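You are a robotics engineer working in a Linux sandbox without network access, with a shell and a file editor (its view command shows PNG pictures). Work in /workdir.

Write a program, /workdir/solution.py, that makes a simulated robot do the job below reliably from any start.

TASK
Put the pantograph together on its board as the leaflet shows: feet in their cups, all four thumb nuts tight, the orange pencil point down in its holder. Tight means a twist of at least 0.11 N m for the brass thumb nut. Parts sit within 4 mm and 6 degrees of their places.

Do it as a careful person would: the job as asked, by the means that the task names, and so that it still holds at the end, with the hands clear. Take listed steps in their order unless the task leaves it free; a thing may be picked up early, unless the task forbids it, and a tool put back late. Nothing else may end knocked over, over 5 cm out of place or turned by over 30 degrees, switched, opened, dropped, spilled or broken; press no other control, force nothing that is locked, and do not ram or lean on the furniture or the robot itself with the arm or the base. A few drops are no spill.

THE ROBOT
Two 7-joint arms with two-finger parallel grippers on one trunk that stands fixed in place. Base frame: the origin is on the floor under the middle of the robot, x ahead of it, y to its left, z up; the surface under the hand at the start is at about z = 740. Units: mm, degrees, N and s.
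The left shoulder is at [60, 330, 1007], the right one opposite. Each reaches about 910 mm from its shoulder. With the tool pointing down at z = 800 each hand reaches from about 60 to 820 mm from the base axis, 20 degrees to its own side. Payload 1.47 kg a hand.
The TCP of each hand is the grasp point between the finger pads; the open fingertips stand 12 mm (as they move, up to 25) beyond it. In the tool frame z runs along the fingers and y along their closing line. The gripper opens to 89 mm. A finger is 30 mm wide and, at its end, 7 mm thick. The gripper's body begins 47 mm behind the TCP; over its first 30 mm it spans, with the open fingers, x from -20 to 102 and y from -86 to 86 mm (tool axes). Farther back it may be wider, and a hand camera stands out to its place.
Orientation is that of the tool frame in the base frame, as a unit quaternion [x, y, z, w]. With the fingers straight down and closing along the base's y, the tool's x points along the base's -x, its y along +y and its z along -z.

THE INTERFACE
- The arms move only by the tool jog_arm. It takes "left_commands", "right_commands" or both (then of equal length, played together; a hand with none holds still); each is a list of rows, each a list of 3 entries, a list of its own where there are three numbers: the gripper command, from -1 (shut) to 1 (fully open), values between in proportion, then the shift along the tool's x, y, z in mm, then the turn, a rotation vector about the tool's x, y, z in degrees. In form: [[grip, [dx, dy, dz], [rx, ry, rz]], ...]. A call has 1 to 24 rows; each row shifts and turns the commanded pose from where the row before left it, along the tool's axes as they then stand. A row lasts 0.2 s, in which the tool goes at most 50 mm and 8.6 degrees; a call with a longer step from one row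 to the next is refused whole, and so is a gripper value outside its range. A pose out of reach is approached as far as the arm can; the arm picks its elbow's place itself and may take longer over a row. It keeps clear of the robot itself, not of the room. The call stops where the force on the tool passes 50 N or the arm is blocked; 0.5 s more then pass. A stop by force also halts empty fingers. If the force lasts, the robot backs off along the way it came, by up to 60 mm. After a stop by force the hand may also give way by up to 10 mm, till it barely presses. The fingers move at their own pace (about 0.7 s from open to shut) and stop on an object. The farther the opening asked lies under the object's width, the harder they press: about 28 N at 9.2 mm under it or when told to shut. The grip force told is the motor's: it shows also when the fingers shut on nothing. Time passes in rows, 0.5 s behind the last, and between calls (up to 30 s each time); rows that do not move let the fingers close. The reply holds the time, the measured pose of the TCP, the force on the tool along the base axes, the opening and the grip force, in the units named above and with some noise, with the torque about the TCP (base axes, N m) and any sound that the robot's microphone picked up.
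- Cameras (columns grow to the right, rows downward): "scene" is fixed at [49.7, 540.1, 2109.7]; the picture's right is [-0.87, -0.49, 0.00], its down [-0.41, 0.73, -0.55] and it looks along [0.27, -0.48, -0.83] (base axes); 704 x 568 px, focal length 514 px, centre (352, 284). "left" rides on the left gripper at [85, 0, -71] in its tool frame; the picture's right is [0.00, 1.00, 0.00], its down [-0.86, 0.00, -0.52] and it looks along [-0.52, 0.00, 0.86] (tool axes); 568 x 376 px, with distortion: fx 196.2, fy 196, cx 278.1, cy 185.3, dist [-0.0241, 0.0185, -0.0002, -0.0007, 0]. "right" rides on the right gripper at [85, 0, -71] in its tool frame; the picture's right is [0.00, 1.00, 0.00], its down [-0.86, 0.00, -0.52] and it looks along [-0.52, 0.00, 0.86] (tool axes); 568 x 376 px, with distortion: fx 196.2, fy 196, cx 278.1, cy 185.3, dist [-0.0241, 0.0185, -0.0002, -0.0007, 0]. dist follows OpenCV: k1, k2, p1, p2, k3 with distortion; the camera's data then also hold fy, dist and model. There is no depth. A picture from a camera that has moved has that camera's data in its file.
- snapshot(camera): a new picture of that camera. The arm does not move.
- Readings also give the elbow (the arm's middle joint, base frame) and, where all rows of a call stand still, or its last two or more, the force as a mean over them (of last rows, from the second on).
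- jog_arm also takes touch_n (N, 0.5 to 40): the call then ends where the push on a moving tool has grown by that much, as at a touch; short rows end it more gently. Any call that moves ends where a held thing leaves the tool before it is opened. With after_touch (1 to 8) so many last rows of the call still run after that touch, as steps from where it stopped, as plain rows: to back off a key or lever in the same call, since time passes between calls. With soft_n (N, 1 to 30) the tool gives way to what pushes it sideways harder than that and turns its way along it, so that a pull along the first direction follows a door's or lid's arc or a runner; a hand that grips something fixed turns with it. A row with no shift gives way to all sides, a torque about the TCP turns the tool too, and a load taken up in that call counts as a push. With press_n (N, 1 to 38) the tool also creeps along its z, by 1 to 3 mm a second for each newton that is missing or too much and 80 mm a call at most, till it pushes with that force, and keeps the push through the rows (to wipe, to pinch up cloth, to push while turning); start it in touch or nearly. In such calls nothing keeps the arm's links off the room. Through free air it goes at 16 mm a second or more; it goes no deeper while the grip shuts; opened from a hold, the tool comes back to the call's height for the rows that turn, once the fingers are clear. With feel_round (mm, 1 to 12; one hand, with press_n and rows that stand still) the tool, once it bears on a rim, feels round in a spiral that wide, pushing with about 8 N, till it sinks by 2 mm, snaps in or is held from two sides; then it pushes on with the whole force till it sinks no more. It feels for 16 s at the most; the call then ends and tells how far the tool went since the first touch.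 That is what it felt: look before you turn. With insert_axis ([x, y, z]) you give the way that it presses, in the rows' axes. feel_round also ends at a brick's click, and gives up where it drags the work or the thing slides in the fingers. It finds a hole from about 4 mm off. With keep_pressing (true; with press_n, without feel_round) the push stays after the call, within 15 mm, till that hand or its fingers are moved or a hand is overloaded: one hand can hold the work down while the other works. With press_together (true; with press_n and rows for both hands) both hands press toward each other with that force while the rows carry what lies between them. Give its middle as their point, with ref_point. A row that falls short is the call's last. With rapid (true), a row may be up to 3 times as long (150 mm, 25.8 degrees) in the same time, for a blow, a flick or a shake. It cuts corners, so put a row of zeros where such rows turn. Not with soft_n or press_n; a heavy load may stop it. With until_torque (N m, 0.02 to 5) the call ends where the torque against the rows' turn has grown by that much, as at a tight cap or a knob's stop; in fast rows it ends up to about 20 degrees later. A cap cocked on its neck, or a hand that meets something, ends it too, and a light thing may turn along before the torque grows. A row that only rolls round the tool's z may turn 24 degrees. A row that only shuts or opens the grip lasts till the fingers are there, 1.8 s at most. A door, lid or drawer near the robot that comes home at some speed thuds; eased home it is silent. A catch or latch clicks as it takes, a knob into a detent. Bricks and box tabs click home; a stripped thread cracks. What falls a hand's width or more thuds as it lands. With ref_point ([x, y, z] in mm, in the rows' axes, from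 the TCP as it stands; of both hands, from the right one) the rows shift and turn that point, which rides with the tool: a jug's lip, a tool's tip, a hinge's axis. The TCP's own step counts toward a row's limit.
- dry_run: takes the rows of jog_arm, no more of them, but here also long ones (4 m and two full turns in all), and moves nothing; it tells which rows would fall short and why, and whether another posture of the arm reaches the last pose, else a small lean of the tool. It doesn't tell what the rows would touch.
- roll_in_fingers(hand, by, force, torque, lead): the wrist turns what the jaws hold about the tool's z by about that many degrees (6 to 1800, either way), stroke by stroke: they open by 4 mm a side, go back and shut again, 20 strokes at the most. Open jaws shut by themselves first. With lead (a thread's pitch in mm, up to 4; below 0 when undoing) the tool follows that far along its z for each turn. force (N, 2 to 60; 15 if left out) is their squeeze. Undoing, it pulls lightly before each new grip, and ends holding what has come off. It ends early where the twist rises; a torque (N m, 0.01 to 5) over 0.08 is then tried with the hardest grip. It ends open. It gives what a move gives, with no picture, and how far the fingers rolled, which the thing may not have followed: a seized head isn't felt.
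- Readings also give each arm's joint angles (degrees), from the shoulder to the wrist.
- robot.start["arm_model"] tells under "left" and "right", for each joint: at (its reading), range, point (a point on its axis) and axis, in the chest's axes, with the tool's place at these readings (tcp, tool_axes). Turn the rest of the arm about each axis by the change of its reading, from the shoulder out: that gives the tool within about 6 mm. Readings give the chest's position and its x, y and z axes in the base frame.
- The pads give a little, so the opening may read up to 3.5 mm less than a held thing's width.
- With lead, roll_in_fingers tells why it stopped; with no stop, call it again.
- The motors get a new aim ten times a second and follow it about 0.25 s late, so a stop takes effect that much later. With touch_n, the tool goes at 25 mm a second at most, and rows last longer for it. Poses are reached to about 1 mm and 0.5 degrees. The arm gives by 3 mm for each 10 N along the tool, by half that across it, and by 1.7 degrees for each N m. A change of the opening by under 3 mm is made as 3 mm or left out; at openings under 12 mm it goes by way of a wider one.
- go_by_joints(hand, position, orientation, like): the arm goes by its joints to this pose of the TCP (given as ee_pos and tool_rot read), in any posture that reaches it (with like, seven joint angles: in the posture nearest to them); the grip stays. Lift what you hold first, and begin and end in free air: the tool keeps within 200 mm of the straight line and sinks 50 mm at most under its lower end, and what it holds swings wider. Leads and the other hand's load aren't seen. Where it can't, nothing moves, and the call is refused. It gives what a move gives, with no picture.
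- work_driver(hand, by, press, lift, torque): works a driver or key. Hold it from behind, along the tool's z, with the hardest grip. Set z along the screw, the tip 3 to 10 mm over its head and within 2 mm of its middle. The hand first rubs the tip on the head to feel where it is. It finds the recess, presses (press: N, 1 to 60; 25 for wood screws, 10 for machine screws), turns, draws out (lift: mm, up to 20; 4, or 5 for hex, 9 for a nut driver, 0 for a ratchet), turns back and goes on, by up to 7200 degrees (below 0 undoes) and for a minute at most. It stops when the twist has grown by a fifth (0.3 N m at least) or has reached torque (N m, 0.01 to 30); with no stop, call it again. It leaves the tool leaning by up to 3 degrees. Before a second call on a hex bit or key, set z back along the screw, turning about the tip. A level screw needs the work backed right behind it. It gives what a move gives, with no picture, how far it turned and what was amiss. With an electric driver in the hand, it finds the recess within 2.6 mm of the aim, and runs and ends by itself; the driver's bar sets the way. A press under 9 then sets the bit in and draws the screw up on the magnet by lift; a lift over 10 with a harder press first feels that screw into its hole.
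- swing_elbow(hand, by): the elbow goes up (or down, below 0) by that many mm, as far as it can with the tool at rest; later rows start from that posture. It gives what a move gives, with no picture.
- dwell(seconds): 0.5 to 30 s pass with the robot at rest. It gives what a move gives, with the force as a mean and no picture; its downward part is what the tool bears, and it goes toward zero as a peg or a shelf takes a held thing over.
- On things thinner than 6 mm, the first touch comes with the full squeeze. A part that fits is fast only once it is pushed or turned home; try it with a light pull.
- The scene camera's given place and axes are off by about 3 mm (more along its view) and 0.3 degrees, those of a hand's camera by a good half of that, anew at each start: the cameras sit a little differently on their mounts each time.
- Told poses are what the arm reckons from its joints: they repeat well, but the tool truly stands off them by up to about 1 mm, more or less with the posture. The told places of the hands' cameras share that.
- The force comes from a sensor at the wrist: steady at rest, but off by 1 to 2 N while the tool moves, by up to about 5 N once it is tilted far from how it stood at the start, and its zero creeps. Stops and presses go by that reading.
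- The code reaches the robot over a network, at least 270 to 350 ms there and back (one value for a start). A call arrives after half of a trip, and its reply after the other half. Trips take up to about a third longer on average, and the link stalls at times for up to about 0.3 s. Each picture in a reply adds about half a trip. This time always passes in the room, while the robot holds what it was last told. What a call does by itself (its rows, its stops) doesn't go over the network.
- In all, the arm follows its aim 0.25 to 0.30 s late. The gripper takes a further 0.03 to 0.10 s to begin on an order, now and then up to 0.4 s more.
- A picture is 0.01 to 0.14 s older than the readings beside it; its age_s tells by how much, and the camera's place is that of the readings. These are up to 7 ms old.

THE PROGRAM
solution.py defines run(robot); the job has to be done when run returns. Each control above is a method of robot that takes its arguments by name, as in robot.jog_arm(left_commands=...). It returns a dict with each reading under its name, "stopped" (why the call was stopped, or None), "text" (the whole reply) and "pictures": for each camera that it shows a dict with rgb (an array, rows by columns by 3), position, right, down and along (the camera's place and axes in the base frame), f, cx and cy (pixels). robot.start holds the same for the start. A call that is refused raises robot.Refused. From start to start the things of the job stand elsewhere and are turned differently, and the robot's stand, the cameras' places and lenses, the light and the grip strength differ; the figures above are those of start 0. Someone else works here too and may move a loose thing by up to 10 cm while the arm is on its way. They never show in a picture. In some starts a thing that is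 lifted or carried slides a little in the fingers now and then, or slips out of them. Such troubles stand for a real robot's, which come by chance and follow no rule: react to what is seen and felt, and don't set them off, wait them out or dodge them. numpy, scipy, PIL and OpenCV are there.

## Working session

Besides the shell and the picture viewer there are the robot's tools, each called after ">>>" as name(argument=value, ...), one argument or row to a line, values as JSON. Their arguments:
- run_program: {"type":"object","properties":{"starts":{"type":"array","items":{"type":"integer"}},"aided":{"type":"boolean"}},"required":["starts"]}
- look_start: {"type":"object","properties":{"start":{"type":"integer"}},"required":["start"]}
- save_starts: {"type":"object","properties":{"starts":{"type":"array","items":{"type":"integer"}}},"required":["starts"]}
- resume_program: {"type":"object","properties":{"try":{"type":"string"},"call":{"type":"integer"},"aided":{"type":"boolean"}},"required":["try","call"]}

Start 0 reads:
clock: 0.0
left_ee_pos: [371.7, 120.9, 1078.3]
left_tool_rot: [0.001, 1.0, 0.0, 0.0]
left_force: [0.0, 0.0, 0.0]
left_ft_torque: [0.0, 0.0, 0.0]
left_grip_width: 88.8
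left_gripper_force: 0.0
left_joint angles: [60.9, -21.9, -21.9, 118.6, -8.1, 82.0, -138.5]
left_elbow: [46.0, 396.2, 1297.0]
right_ee_pos: [595.5, -260.8, 985.6]
right_tool_rot: [0.0, 1.0, 0.0, 0.0]
right_force: [0.0, 0.0, 0.0]
right_ft_torque: [0.0, 0.0, 0.0]
right_grip_width: 88.8
right_gripper_force: 0.1
right_joint angles: [-54.0, 41.1, 83.5, 95.3, -41.3, 81.8, -145.4]
right_elbow: [218.0, -459.0, 1223.7]
chest position: [-0.0, 0.0, 1007.0]
chest axes: [[1.0, -0.0004, 0.0], [0.0004, 1.0, 0.0], [0.0, 0.0, 1.0]]
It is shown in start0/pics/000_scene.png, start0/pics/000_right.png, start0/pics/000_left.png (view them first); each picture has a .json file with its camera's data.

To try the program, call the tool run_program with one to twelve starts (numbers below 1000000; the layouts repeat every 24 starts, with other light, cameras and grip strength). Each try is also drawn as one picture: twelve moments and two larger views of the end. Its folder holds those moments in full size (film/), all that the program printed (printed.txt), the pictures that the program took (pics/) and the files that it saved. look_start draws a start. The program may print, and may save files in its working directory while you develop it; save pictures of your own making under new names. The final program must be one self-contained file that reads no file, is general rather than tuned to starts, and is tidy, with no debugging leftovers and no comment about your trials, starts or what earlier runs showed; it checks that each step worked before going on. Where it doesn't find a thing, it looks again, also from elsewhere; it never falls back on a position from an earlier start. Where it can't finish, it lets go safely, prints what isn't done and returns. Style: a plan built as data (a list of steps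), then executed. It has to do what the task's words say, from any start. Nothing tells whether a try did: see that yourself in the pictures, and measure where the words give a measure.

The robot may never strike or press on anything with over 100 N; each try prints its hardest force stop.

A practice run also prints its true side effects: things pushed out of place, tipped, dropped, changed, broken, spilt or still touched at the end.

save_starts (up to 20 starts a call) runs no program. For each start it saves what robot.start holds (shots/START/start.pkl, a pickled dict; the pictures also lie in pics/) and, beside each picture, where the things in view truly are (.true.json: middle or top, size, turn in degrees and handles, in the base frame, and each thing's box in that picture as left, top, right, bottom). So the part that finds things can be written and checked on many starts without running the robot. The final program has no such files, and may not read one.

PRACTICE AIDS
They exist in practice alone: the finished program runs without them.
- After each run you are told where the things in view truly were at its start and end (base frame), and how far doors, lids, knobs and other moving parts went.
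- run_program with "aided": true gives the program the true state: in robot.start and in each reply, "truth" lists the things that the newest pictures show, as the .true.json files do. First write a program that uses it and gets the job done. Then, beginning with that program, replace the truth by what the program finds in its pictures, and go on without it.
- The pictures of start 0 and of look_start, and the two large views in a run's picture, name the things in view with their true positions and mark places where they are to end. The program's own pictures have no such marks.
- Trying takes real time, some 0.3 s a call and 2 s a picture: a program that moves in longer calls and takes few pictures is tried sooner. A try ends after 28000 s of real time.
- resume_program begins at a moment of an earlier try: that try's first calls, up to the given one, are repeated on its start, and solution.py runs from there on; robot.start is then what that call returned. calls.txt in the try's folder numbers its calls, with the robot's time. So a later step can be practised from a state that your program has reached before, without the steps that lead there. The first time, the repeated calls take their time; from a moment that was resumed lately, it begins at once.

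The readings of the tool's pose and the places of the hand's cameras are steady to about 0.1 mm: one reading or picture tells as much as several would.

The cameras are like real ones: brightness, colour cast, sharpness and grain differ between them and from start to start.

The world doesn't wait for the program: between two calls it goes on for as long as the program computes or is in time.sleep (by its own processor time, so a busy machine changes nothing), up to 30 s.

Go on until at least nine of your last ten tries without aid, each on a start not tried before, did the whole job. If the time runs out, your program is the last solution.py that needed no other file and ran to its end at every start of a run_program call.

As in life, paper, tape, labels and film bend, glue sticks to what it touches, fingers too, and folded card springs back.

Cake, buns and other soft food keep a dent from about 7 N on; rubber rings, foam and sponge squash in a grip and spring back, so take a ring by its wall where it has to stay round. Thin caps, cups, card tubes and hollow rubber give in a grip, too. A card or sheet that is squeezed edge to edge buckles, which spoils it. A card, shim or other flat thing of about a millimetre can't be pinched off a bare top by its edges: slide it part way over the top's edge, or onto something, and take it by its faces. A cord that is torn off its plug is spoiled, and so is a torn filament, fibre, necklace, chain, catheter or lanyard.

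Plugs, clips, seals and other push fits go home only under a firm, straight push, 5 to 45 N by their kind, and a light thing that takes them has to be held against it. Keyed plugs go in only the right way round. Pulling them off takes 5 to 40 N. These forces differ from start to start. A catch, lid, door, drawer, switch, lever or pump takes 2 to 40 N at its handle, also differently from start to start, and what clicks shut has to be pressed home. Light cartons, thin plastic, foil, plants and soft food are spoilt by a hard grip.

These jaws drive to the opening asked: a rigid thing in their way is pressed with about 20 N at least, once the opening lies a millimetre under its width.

```bash
cd /workdir; ls -laR . | head -50; cat start0/pics/*.json; nproc; free -g; python3 -V
```

```text
.:
total 16
drwxr-xr-x  4 agent agent 4096 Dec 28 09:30 .
drwxr-xr-x 22 root  root  4096 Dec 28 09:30 ..
drwxr-xr-x  2 agent agent 4096 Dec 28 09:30 pics
drwxr-xr-x  3 agent agent 4096 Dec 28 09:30 start0

./pics:
total 8
drwxr-xr-x 2 agent agent 4096 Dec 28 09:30 .
drwxr-xr-x 4 agent agent 4096 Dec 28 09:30 ..

./start0:
total 12
drwxr-xr-x 3 agent agent 4096 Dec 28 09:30 .
drwxr-xr-x 4 agent agent 4096 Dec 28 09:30 ..
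drwxr-xr-x 2 agent agent 4096 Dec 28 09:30 pics

./start0/pics:
total 1304
drwxr-xr-x 2 agent agent   4096 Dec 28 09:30 .
drwxr-xr-x 3 agent agent   4096 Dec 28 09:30 ..
-rw-r--r-- 1 agent agent    274 Jan  1  1970 000_left.json
-rw-r--r-- 1 agent agent 310529 Jan  1  1970 000_left.png
-rw-r--r-- 1 agent agent    276 Jan  1  1970 000_right.json
-rw-r--r-- 1 agent agent 335104 Jan  1  1970 000_right.png
-rw-r--r-- 1 agent agent    196 Jan  1  1970 000_scene.json
-rw-r--r-- 1 agent agent 667600 Jan  1  1970 000_scene.png
{"position": [286.7, 120.4, 1150.0], "right": [0.001, 1.0, -0.0013], "down": [0.8561, -0.0001, 0.5168], "along": [0.5168, -0.0016, -0.8561], "f": 196.2, "cx": 278.1, "cy": 185.3, "fy": 196.0, "dist": [-0.0241, 0.0185, -0.0002, -0.0007, 0], "model": "radial", "age_s": 0.029}{"position": [510.6, -260.8, 1056.4], "right": [-0.0002, 1.0, -0.0019], "down": [0.8558, 0.0012, 0.5172], "along": [0.5172, -0.0015, -0.8558], "f": 196.2, "cx": 278.1, "cy": 185.3, "fy": 196.0, "dist": [-0.0241, 0.0185, -0.0002, -0.0007, 0], "model": "radial", "age_s": 0.015}{"position": [49.7, 540.1, 2109.7], "right": [-0.8716, -0.4903, 0.0], "down": [-0.4086, 0.7264, -0.5526], "along": [0.2709, -0.4816, -0.8334], "f": 514.5, "cx": 352.0, "cy": 284.0, "age_s": 0.023}2
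               total        used        free      shared  buff/cache   available
Mem:               3           0           3           0           0           3
Swap:              0           0           0
Python 3.13.15
```

View /workdir/start0/pics/000_scene.png

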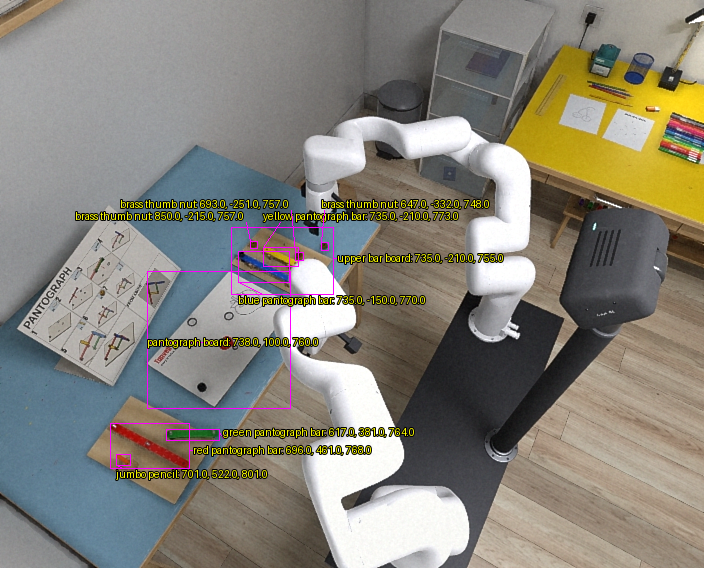

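View /workdir/start0/pics/000_right.png

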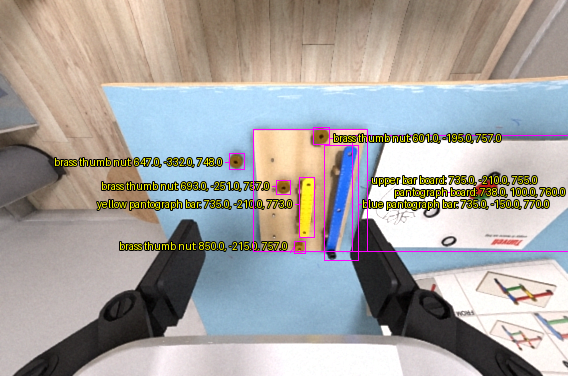

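View /workdir/start0/pics/000_left.png

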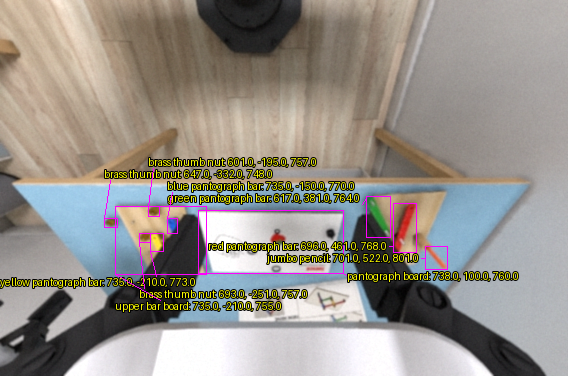

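>>> save_starts(
  starts=[0,1,2,3,4,5,6,7,8,9,10,11],
)

```text
shots/0: start.pkl, pics/000_scene.true.json, pics/000_right.true.json, pics/000_left.true.json
shots/1: start.pkl, pics/000_scene.true.json, pics/000_right.true.json, pics/000_left.true.json
shots/2: start.pkl, pics/000_scene.true.json, pics/000_right.true.json, pics/000_left.true.json
shots/3: start.pkl, pics/000_scene.true.json, pics/000_right.true.json, pics/000_left.true.json
shots/4: start.pkl, pics/000_scene.true.json, pics/000_right.true.json, pics/000_left.true.json
shots/5: start.pkl, pics/000_scene.true.json, pics/000_right.true.json, pics/000_left.true.json
shots/6: start.pkl, pics/000_scene.true.json, pics/000_right.true.json, pics/000_left.true.json
shots/7: start.pkl, pics/000_scene.true.json, pics/000_right.true.json, pics/000_left.true.json
shots/8: start.pkl, pics/000_scene.true.json, pics/000_right.true.json, pics/000_left.true.json
shots/9: start.pkl, pics/000_scene.true.json, pics/000_right.true.json, pics/000_left.true.json
shots/10: start.pkl, pics/000_scene.true.json, pics/000_right.true.json, pics/000_left.true.json
shots/11: start.pkl, pics/000_scene.true.json, pics/000_right.true.json, pics/000_left.true.json
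```

```bash
cd /workdir; ls -R shots/0; for f in shots/0/pics/*.true.json; do echo $f; cat $f; echo; done; python3 -c "
import pickle
d=pickle.load(open('shots/0/start.pkl','rb'))
for k,v in d.items():
    if k=='pictures':
        for kk,vv in v.items(): print(kk,{a:(b if a!='rgb' else b.shape) for a,b in vv.items()})
    else: print(k,repr(v))
"; pip list 2>/dev/null
```

```text
shots/0:
pics
start.pkl

shots/0/pics:
000_left.json
000_left.png
000_left.true.json
000_right.json
000_right.png
000_right.true.json
000_scene.json
000_scene.png
000_scene.true.json
shots/0/pics/000_left.true.json
{"time_s": 0.0, "things": [{"name": "pantograph board", "centre": [738.0, 100.0, 760.0], "size": [380.0, 250.0, 41.0], "yaw": -91.0, "tilt": 0, "foot_top_z": [740.0, 781.0], "box": [198, 210, 343, 273]}, {"name": "red pantograph bar", "centre": [696.0, 461.0, 768.0], "size": [244.0, 20.0, 38.0], "yaw": 4.0, "tilt": 0, "foot_top_z": [749.0, 787.0], "box": [393, 203, 416, 252]}, {"name": "green pantograph bar", "centre": [617.0, 381.0, 764.0], "size": [134.0, 20.0, 38.0], "yaw": 33.0, "tilt": 5, "foot_top_z": [739.0, 789.0], "box": [366, 196, 390, 237]}, {"name": "blue pantograph bar", "centre": [735.0, -150.0, 770.0], "size": [244.0, 20.0, 40.0], "yaw": 0.0, "tilt": 0, "foot_top_z": [750.0, 790.0], "box": [167, 218, 177, 233]}, {"name": "yellow pantograph bar", "centre": [735.0, -210.0, 773.0], "size": [134.0, 20.0, 6.0], "yaw": 0.0, "tilt": 0, "foot_top_z": [770.0, 776.0], "box": [150, 233, 163, 251]}, {"name": "jumbo pencil", "centre": [701.0, 522.0, 801.0], "size": [10.0, 10.0, 105.0], "yaw": -86.0, "tilt": 1, "foot_top_z": [749.0, 854.0], "box": [425, 246, 447, 269]}, {"name": "brass thumb nut", "centre": [647.0, -332.0, 748.0], "size": [24.0, 24.0, 16.0], "yaw": -113.0, "tilt":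 0, "foot_top_z": [740.0, 756.0], "box": [104, 218, 117, 227]}, {"name": "brass thumb nut", "centre": [693.0, -251.0, 757.0], "size": [24.0, 24.0, 16.0], "yaw": 158.0, "tilt": 0, "foot_top_z": [749.0, 765.0], "box": [139, 233, 150, 242]}, {"name": "brass thumb nut", "centre": [601.0, -195.0, 757.0], "size": [24.0, 24.0, 16.0], "yaw": 61.0, "tilt": 0, "foot_top_z": [749.0, 765.0], "box": [148, 206, 159, 216]}, {"name": "brass thumb nut", "centre": [850.0, -215.0, 757.0], "size": [24.0, 24.0, 16.0], "yaw": -167.0, "tilt": 0, "foot_top_z": [749.0, 765.0]}, {"name": "upper bar board", "centre": [735.0, -210.0, 755.0], "size": [180.0, 280.0, 30.0], "yaw": -90.0, "tilt": 0, "foot_top_z": [740.0, 770.0], "box": [115, 206, 206, 274]}]}
shots/0/pics/000_right.true.json
{"time_s": 0.0, "things": [{"name": "pantograph board", "centre": [738.0, 100.0, 760.0], "size": [380.0, 250.0, 41.0], "yaw": -91.0, "tilt": 0, "foot_top_z": [740.0, 781.0], "box": [352, 135, 583, 251]}, {"name": "red pantograph bar", "centre": [696.0, 461.0, 768.0], "size": [244.0, 20.0, 38.0], "yaw": 4.0, "tilt": 0, "foot_top_z": [749.0, 787.0]}, {"name": "green pantograph bar", "centre": [617.0, 381.0, 764.0], "size": [134.0, 20.0, 38.0], "yaw": 33.0, "tilt": 5, "foot_top_z": [739.0, 789.0]}, {"name": "blue pantograph bar", "centre": [735.0, -150.0, 770.0], "size": [244.0, 20.0, 40.0], "yaw": 0.0, "tilt": 0, "foot_top_z": [750.0, 790.0], "box": [324, 145, 358, 260]}, {"name": "yellow pantograph bar", "centre": [735.0, -210.0, 773.0], "size": [134.0, 20.0, 6.0], "yaw": 0.0, "tilt": 0, "foot_top_z": [770.0, 776.0], "box": [299, 177, 314, 237]}, {"name": "jumbo pencil", "centre": [701.0, 522.0, 801.0], "size": [10.0, 10.0, 105.0], "yaw": -86.0, "tilt": 1, "foot_top_z": [749.0, 854.0]}, {"name": "brass thumb nut", "centre":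 [647.0, -332.0, 748.0], "size": [24.0, 24.0, 16.0], "yaw": -113.0, "tilt": 0, "foot_top_z": [740.0, 756.0], "box": [229, 153, 244, 169]}, {"name": "brass thumb nut", "centre": [693.0, -251.0, 757.0], "size": [24.0, 24.0, 16.0], "yaw": 158.0, "tilt": 0, "foot_top_z": [749.0, 765.0], "box": [276, 180, 290, 194]}, {"name": "brass thumb nut", "centre": [601.0, -195.0, 757.0], "size": [24.0, 24.0, 16.0], "yaw": 61.0, "tilt": 0, "foot_top_z": [749.0, 765.0], "box": [313, 127, 329, 144]}, {"name": "brass thumb nut", "centre": [850.0, -215.0, 757.0], "size": [24.0, 24.0, 16.0], "yaw": -167.0, "tilt": 0, "foot_top_z": [749.0, 765.0], "box": [294, 241, 305, 253]}, {"name": "upper bar board", "centre": [735.0, -210.0, 755.0], "size": [180.0, 280.0, 30.0], "yaw": -90.0, "tilt": 0, "foot_top_z": [740.0, 770.0], "box": [253, 129, 367, 251]}]}
shots/0/pics/000_scene.true.json
{"time_s": 0.0, "things": [{"name": "pantograph board", "centre": [738.0, 100.0, 760.0], "size": [380.0, 250.0, 41.0], "yaw": -91.0, "tilt": 0, "foot_top_z": [740.0, 781.0], "box": [147, 271, 290, 408]}, {"name": "red pantograph bar", "centre": [696.0, 461.0, 768.0], "size": [244.0, 20.0, 38.0], "yaw": 4.0, "tilt": 0, "foot_top_z": [749.0, 787.0], "box": [110, 423, 189, 468]}, {"name": "green pantograph bar", "centre": [617.0, 381.0, 764.0], "size": [134.0, 20.0, 38.0], "yaw": 33.0, "tilt": 5, "foot_top_z": [739.0, 789.0], "box": [166, 429, 219, 440]}, {"name": "blue pantograph bar", "centre": [735.0, -150.0, 770.0], "size": [244.0, 20.0, 40.0], "yaw": 0.0, "tilt": 0, "foot_top_z": [750.0, 790.0], "box": [238, 251, 289, 282]}, {"name": "yellow pantograph bar", "centre": [735.0, -210.0, 773.0], "size": [134.0, 20.0, 6.0], "yaw": 0.0, "tilt": 0, "foot_top_z": [770.0, 776.0], "box": [263, 247, 298, 266]}, {"name": "jumbo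 pencil", "centre": [701.0, 522.0, 801.0], "size": [10.0, 10.0, 105.0], "yaw": -86.0, "tilt": 1, "foot_top_z": [749.0, 854.0], "box": [116, 454, 130, 465]}, {"name": "brass thumb nut", "centre": [647.0, -332.0, 748.0], "size": [24.0, 24.0, 16.0], "yaw": -113.0, "tilt": 0, "foot_top_z": [740.0, 756.0], "box": [321, 242, 328, 250]}, {"name": "brass thumb nut", "centre": [693.0, -251.0, 757.0], "size": [24.0, 24.0, 16.0], "yaw": 158.0, "tilt": 0, "foot_top_z": [749.0, 765.0], "box": [295, 252, 303, 260]}, {"name": "brass thumb nut", "centre": [601.0, -195.0, 757.0], "size": [24.0, 24.0, 16.0], "yaw": 61.0, "tilt": 0, "foot_top_z": [749.0, 765.0]}, {"name": "brass thumb nut", "centre": [850.0, -215.0, 757.0], "size": [24.0, 24.0, 16.0], "yaw": -167.0, "tilt": 0, "foot_top_z": [749.0, 765.0], "box": [250, 241, 257, 248]}, {"name": "upper bar board", "centre": [735.0, -210.0, 755.0], "size": [180.0, 280.0, 30.0], "yaw": -90.0, "tilt": 0, "foot_top_z": [740.0, 770.0], "box": [231, 227, 333, 294]}]}
stopped None
text 'clock: 0.0\nleft_ee_pos: [371.7, 120.9, 1078.3]\nleft_tool_rot: [0.001, 1.0, 0.0, 0.0]\nleft_force: [0.0, 0.0, 0.0]\nleft_ft_torque: [0.0, 0.0, 0.0]\nleft_grip_width: 88.8\nleft_gripper_force: 0.0\nleft_joint angles: [60.9, -21.9, -21.9, 118.6, -8.1, 82.0, -138.5]\nleft_elbow: [46.0, 396.2, 1297.0]\nright_ee_pos: [595.5, -260.8, 985.6]\nright_tool_rot: [0.0, 1.0, 0.0, 0.0]\nright_force: [0.0, 0.0, 0.0]\nright_ft_torque: [0.0, 0.0, 0.0]\nright_grip_width: 88.8\nright_gripper_force: 0.1\nright_joint angles: [-54.0, 41.1, 83.5, 95.3, -41.3, 81.8, -145.4]\nright_elbow: [218.0, -459.0, 1223.7]\nchest position: [-0.0, 0.0, 1007.0]\nchest axes: [[1.0, -0.0004, 0.0], [0.0004, 1.0, 0.0], [0.0, 0.0, 1.0]]'
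clock 0.0
left_ee_pos [371.7, 120.9, 1078.3]
left_tool_rot [0.001, 1.0, 0.0, 0.0]
left_force [0.0, 0.0, 0.0]
left_ft_torque [0.0, 0.0, 0.0]
left_grip_width 88.8
left_gripper_force 0.0
left_joint angles [60.9, -21.9, -21.9, 118.6, -8.1, 82.0, -138.5]
left_elbow [46.0, 396.2, 1297.0]
right_ee_pos [595.5, -260.8, 985.6]
right_tool_rot [0.0, 1.0, 0.0, 0.0]
right_force [0.0, 0.0, 0.0]
right_ft_torque [0.0, 0.0, 0.0]
right_grip_width 88.8
right_gripper_force 0.1
right_joint angles [-54.0, 41.1, 83.5, 95.3, -41.3, 81.8, -145.4]
right_elbow [218.0, -459.0, 1223.7]
chest position [-0.0, 0.0, 1007.0]
chest axes [[1.0, -0.0004, 0.0], [0.0004, 1.0, 0.0], [0.0, 0.0, 1.0]]
scene {'position': array([  49.7,  540.1, 2109.7]), 'right': array([-0.8716, -0.4903,  0.    ]), 'down': array([-0.4086,  0.7264, -0.5526]), 'along': array([ 0.2709, -0.4816, -0.8334]), 'f': 514.5, 'cx': 352.0, 'cy': 284.0, 'age_s': 0.023, 'rgb': (568, 704, 3)}
right {'position': array([ 510.6, -260.8, 1056.4]), 'right': array([-2.0e-04,  1.0e+00, -1.9e-03]), 'down': array([0.8558, 0.0012, 0.5172]), 'along': array([ 0.5172, -0.0015, -0.8558]), 'f': 196.2, 'cx': 278.1, 'cy': 185.3, 'fy': 196.0, 'dist': array([-0.0241,  0.0185, -0.0002, -0.0007,  0.    ]), 'model': 'radial', 'age_s': 0.015, 'rgb': (376, 568, 3)}
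left {'position': array([ 286.7,  120.4, 1150. ]), 'right': array([ 0.001 ,  1.    , -0.0013]), 'down': array([ 8.561e-01, -1.000e-04,  5.168e-01]), 'along': array([ 0.5168, -0.0016, -0.8561]), 'f': 196.2, 'cx': 278.1, 'cy': 185.3, 'fy': 196.0, 'dist': array([-0.0241,  0.0185, -0.0002, -0.0007,  0.    ]), 'model': 'radial', 'age_s': 0.029, 'rgb': (376, 568, 3)}
arm_model {'left': {'at': [60.91, -21.92, -21.94, 118.57, -8.09, 81.99, -138.51], 'range': [[-175.0, 175.0], [-116.0, 118.0], [-175.0, 175.0], [-3.0, 181.0], [-175.0, 175.0], [-95.0, 178.0], [-175.0, 175.0]], 'point': [[60.0, 330.0, 0.0], [60.0, 330.0, 0.0], [6.8, 425.6, 271.8], [45.9, 395.7, 290.0], [315.0, 171.8, 318.2], [315.0, 171.8, 318.2], [371.8, 121.3, 221.2]], 'axis': [[0.0, 0.0, -1.0], [0.8739, 0.4861, 0.0], [0.1815, -0.3263, -0.9277], [0.642, 0.7539, -0.1395], [-0.741, 0.6569, 0.1395], [0.6633, 0.7483, -0.0001], [0.0002, -0.0001, 1.0]], 'slides': [False, False, False, False, False, False, False], 'tcp': [371.8, 121.4, 71.4], 'tool_axes': [[-1.0, 0.0011, 0.0002], [0.0011, 1.0, 0.0001], [-0.0002, 0.0001, -1.0]]}, 'right': {'at': [-53.98, 41.06, 83.48, 95.29, -41.29, 81.75, -145.44], 'range': [[-175.0, 175.0], [-116.0, 118.0], [-175.0, 175.0], [-3.0, 181.0], [-175.0, 175.0], [-95.0, 178.0], [-175.0, 175.0]], 'point': [[60.0, -330.0, 0.0], [60.0, -330.0, 0.0], [173.2, -485.6, 220.9], [218.0, -458.6, 217.0], [532.9, -303.5, 225.4], [532.9, -303.5, 225.4], [595.5, -260.4, 128.4]], 'axis': [[0.0, 0.0, 1.0], [0.8088, 0.5881, 0.0], [0.3863, -0.5312, 0.7541], [-0.3487, 0.6728, 0.6525], [0.8147, 0.5618, -0.1439], [-0.5678, 0.8232, -0.0006], [0.0, -0.0007, -1.0]], 'slides': [False, False, False, False, False, False, False], 'tcp': [595.5, -260.5, -21.4], 'tool_axes': [[-1.0, -0.0006, 0.0], [-0.0006, 1.0, -0.0007],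 [0.0, -0.0007, -1.0]]}}
```

>>> save_starts(
  starts=[12,13,14,15,16,17,18,19,20,21,22,23],
)

```text
shots/12: start.pkl, pics/000_scene.true.json, pics/000_right.true.json, pics/000_left.true.json
shots/13: start.pkl, pics/000_scene.true.json, pics/000_right.true.json, pics/000_left.true.json
shots/14: start.pkl, pics/000_scene.true.json, pics/000_right.true.json, pics/000_left.true.json
shots/15: start.pkl, pics/000_scene.true.json, pics/000_right.true.json, pics/000_left.true.json
shots/16: start.pkl, pics/000_scene.true.json, pics/000_right.true.json, pics/000_left.true.json
shots/17: start.pkl, pics/000_scene.true.json, pics/000_right.true.json, pics/000_left.true.json
shots/18: start.pkl, pics/000_scene.true.json, pics/000_right.true.json, pics/000_left.true.json
shots/19: start.pkl, pics/000_scene.true.json, pics/000_right.true.json, pics/000_left.true.json
shots/20: start.pkl, pics/000_scene.true.json, pics/000_right.true.json, pics/000_left.true.json
shots/21: start.pkl, pics/000_scene.true.json, pics/000_right.true.json, pics/000_left.true.json
shots/22: start.pkl, pics/000_scene.true.json, pics/000_right.true.json, pics/000_left.true.json
shots/23: start.pkl, pics/000_scene.true.json, pics/000_right.true.json, pics/000_left.true.json
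```

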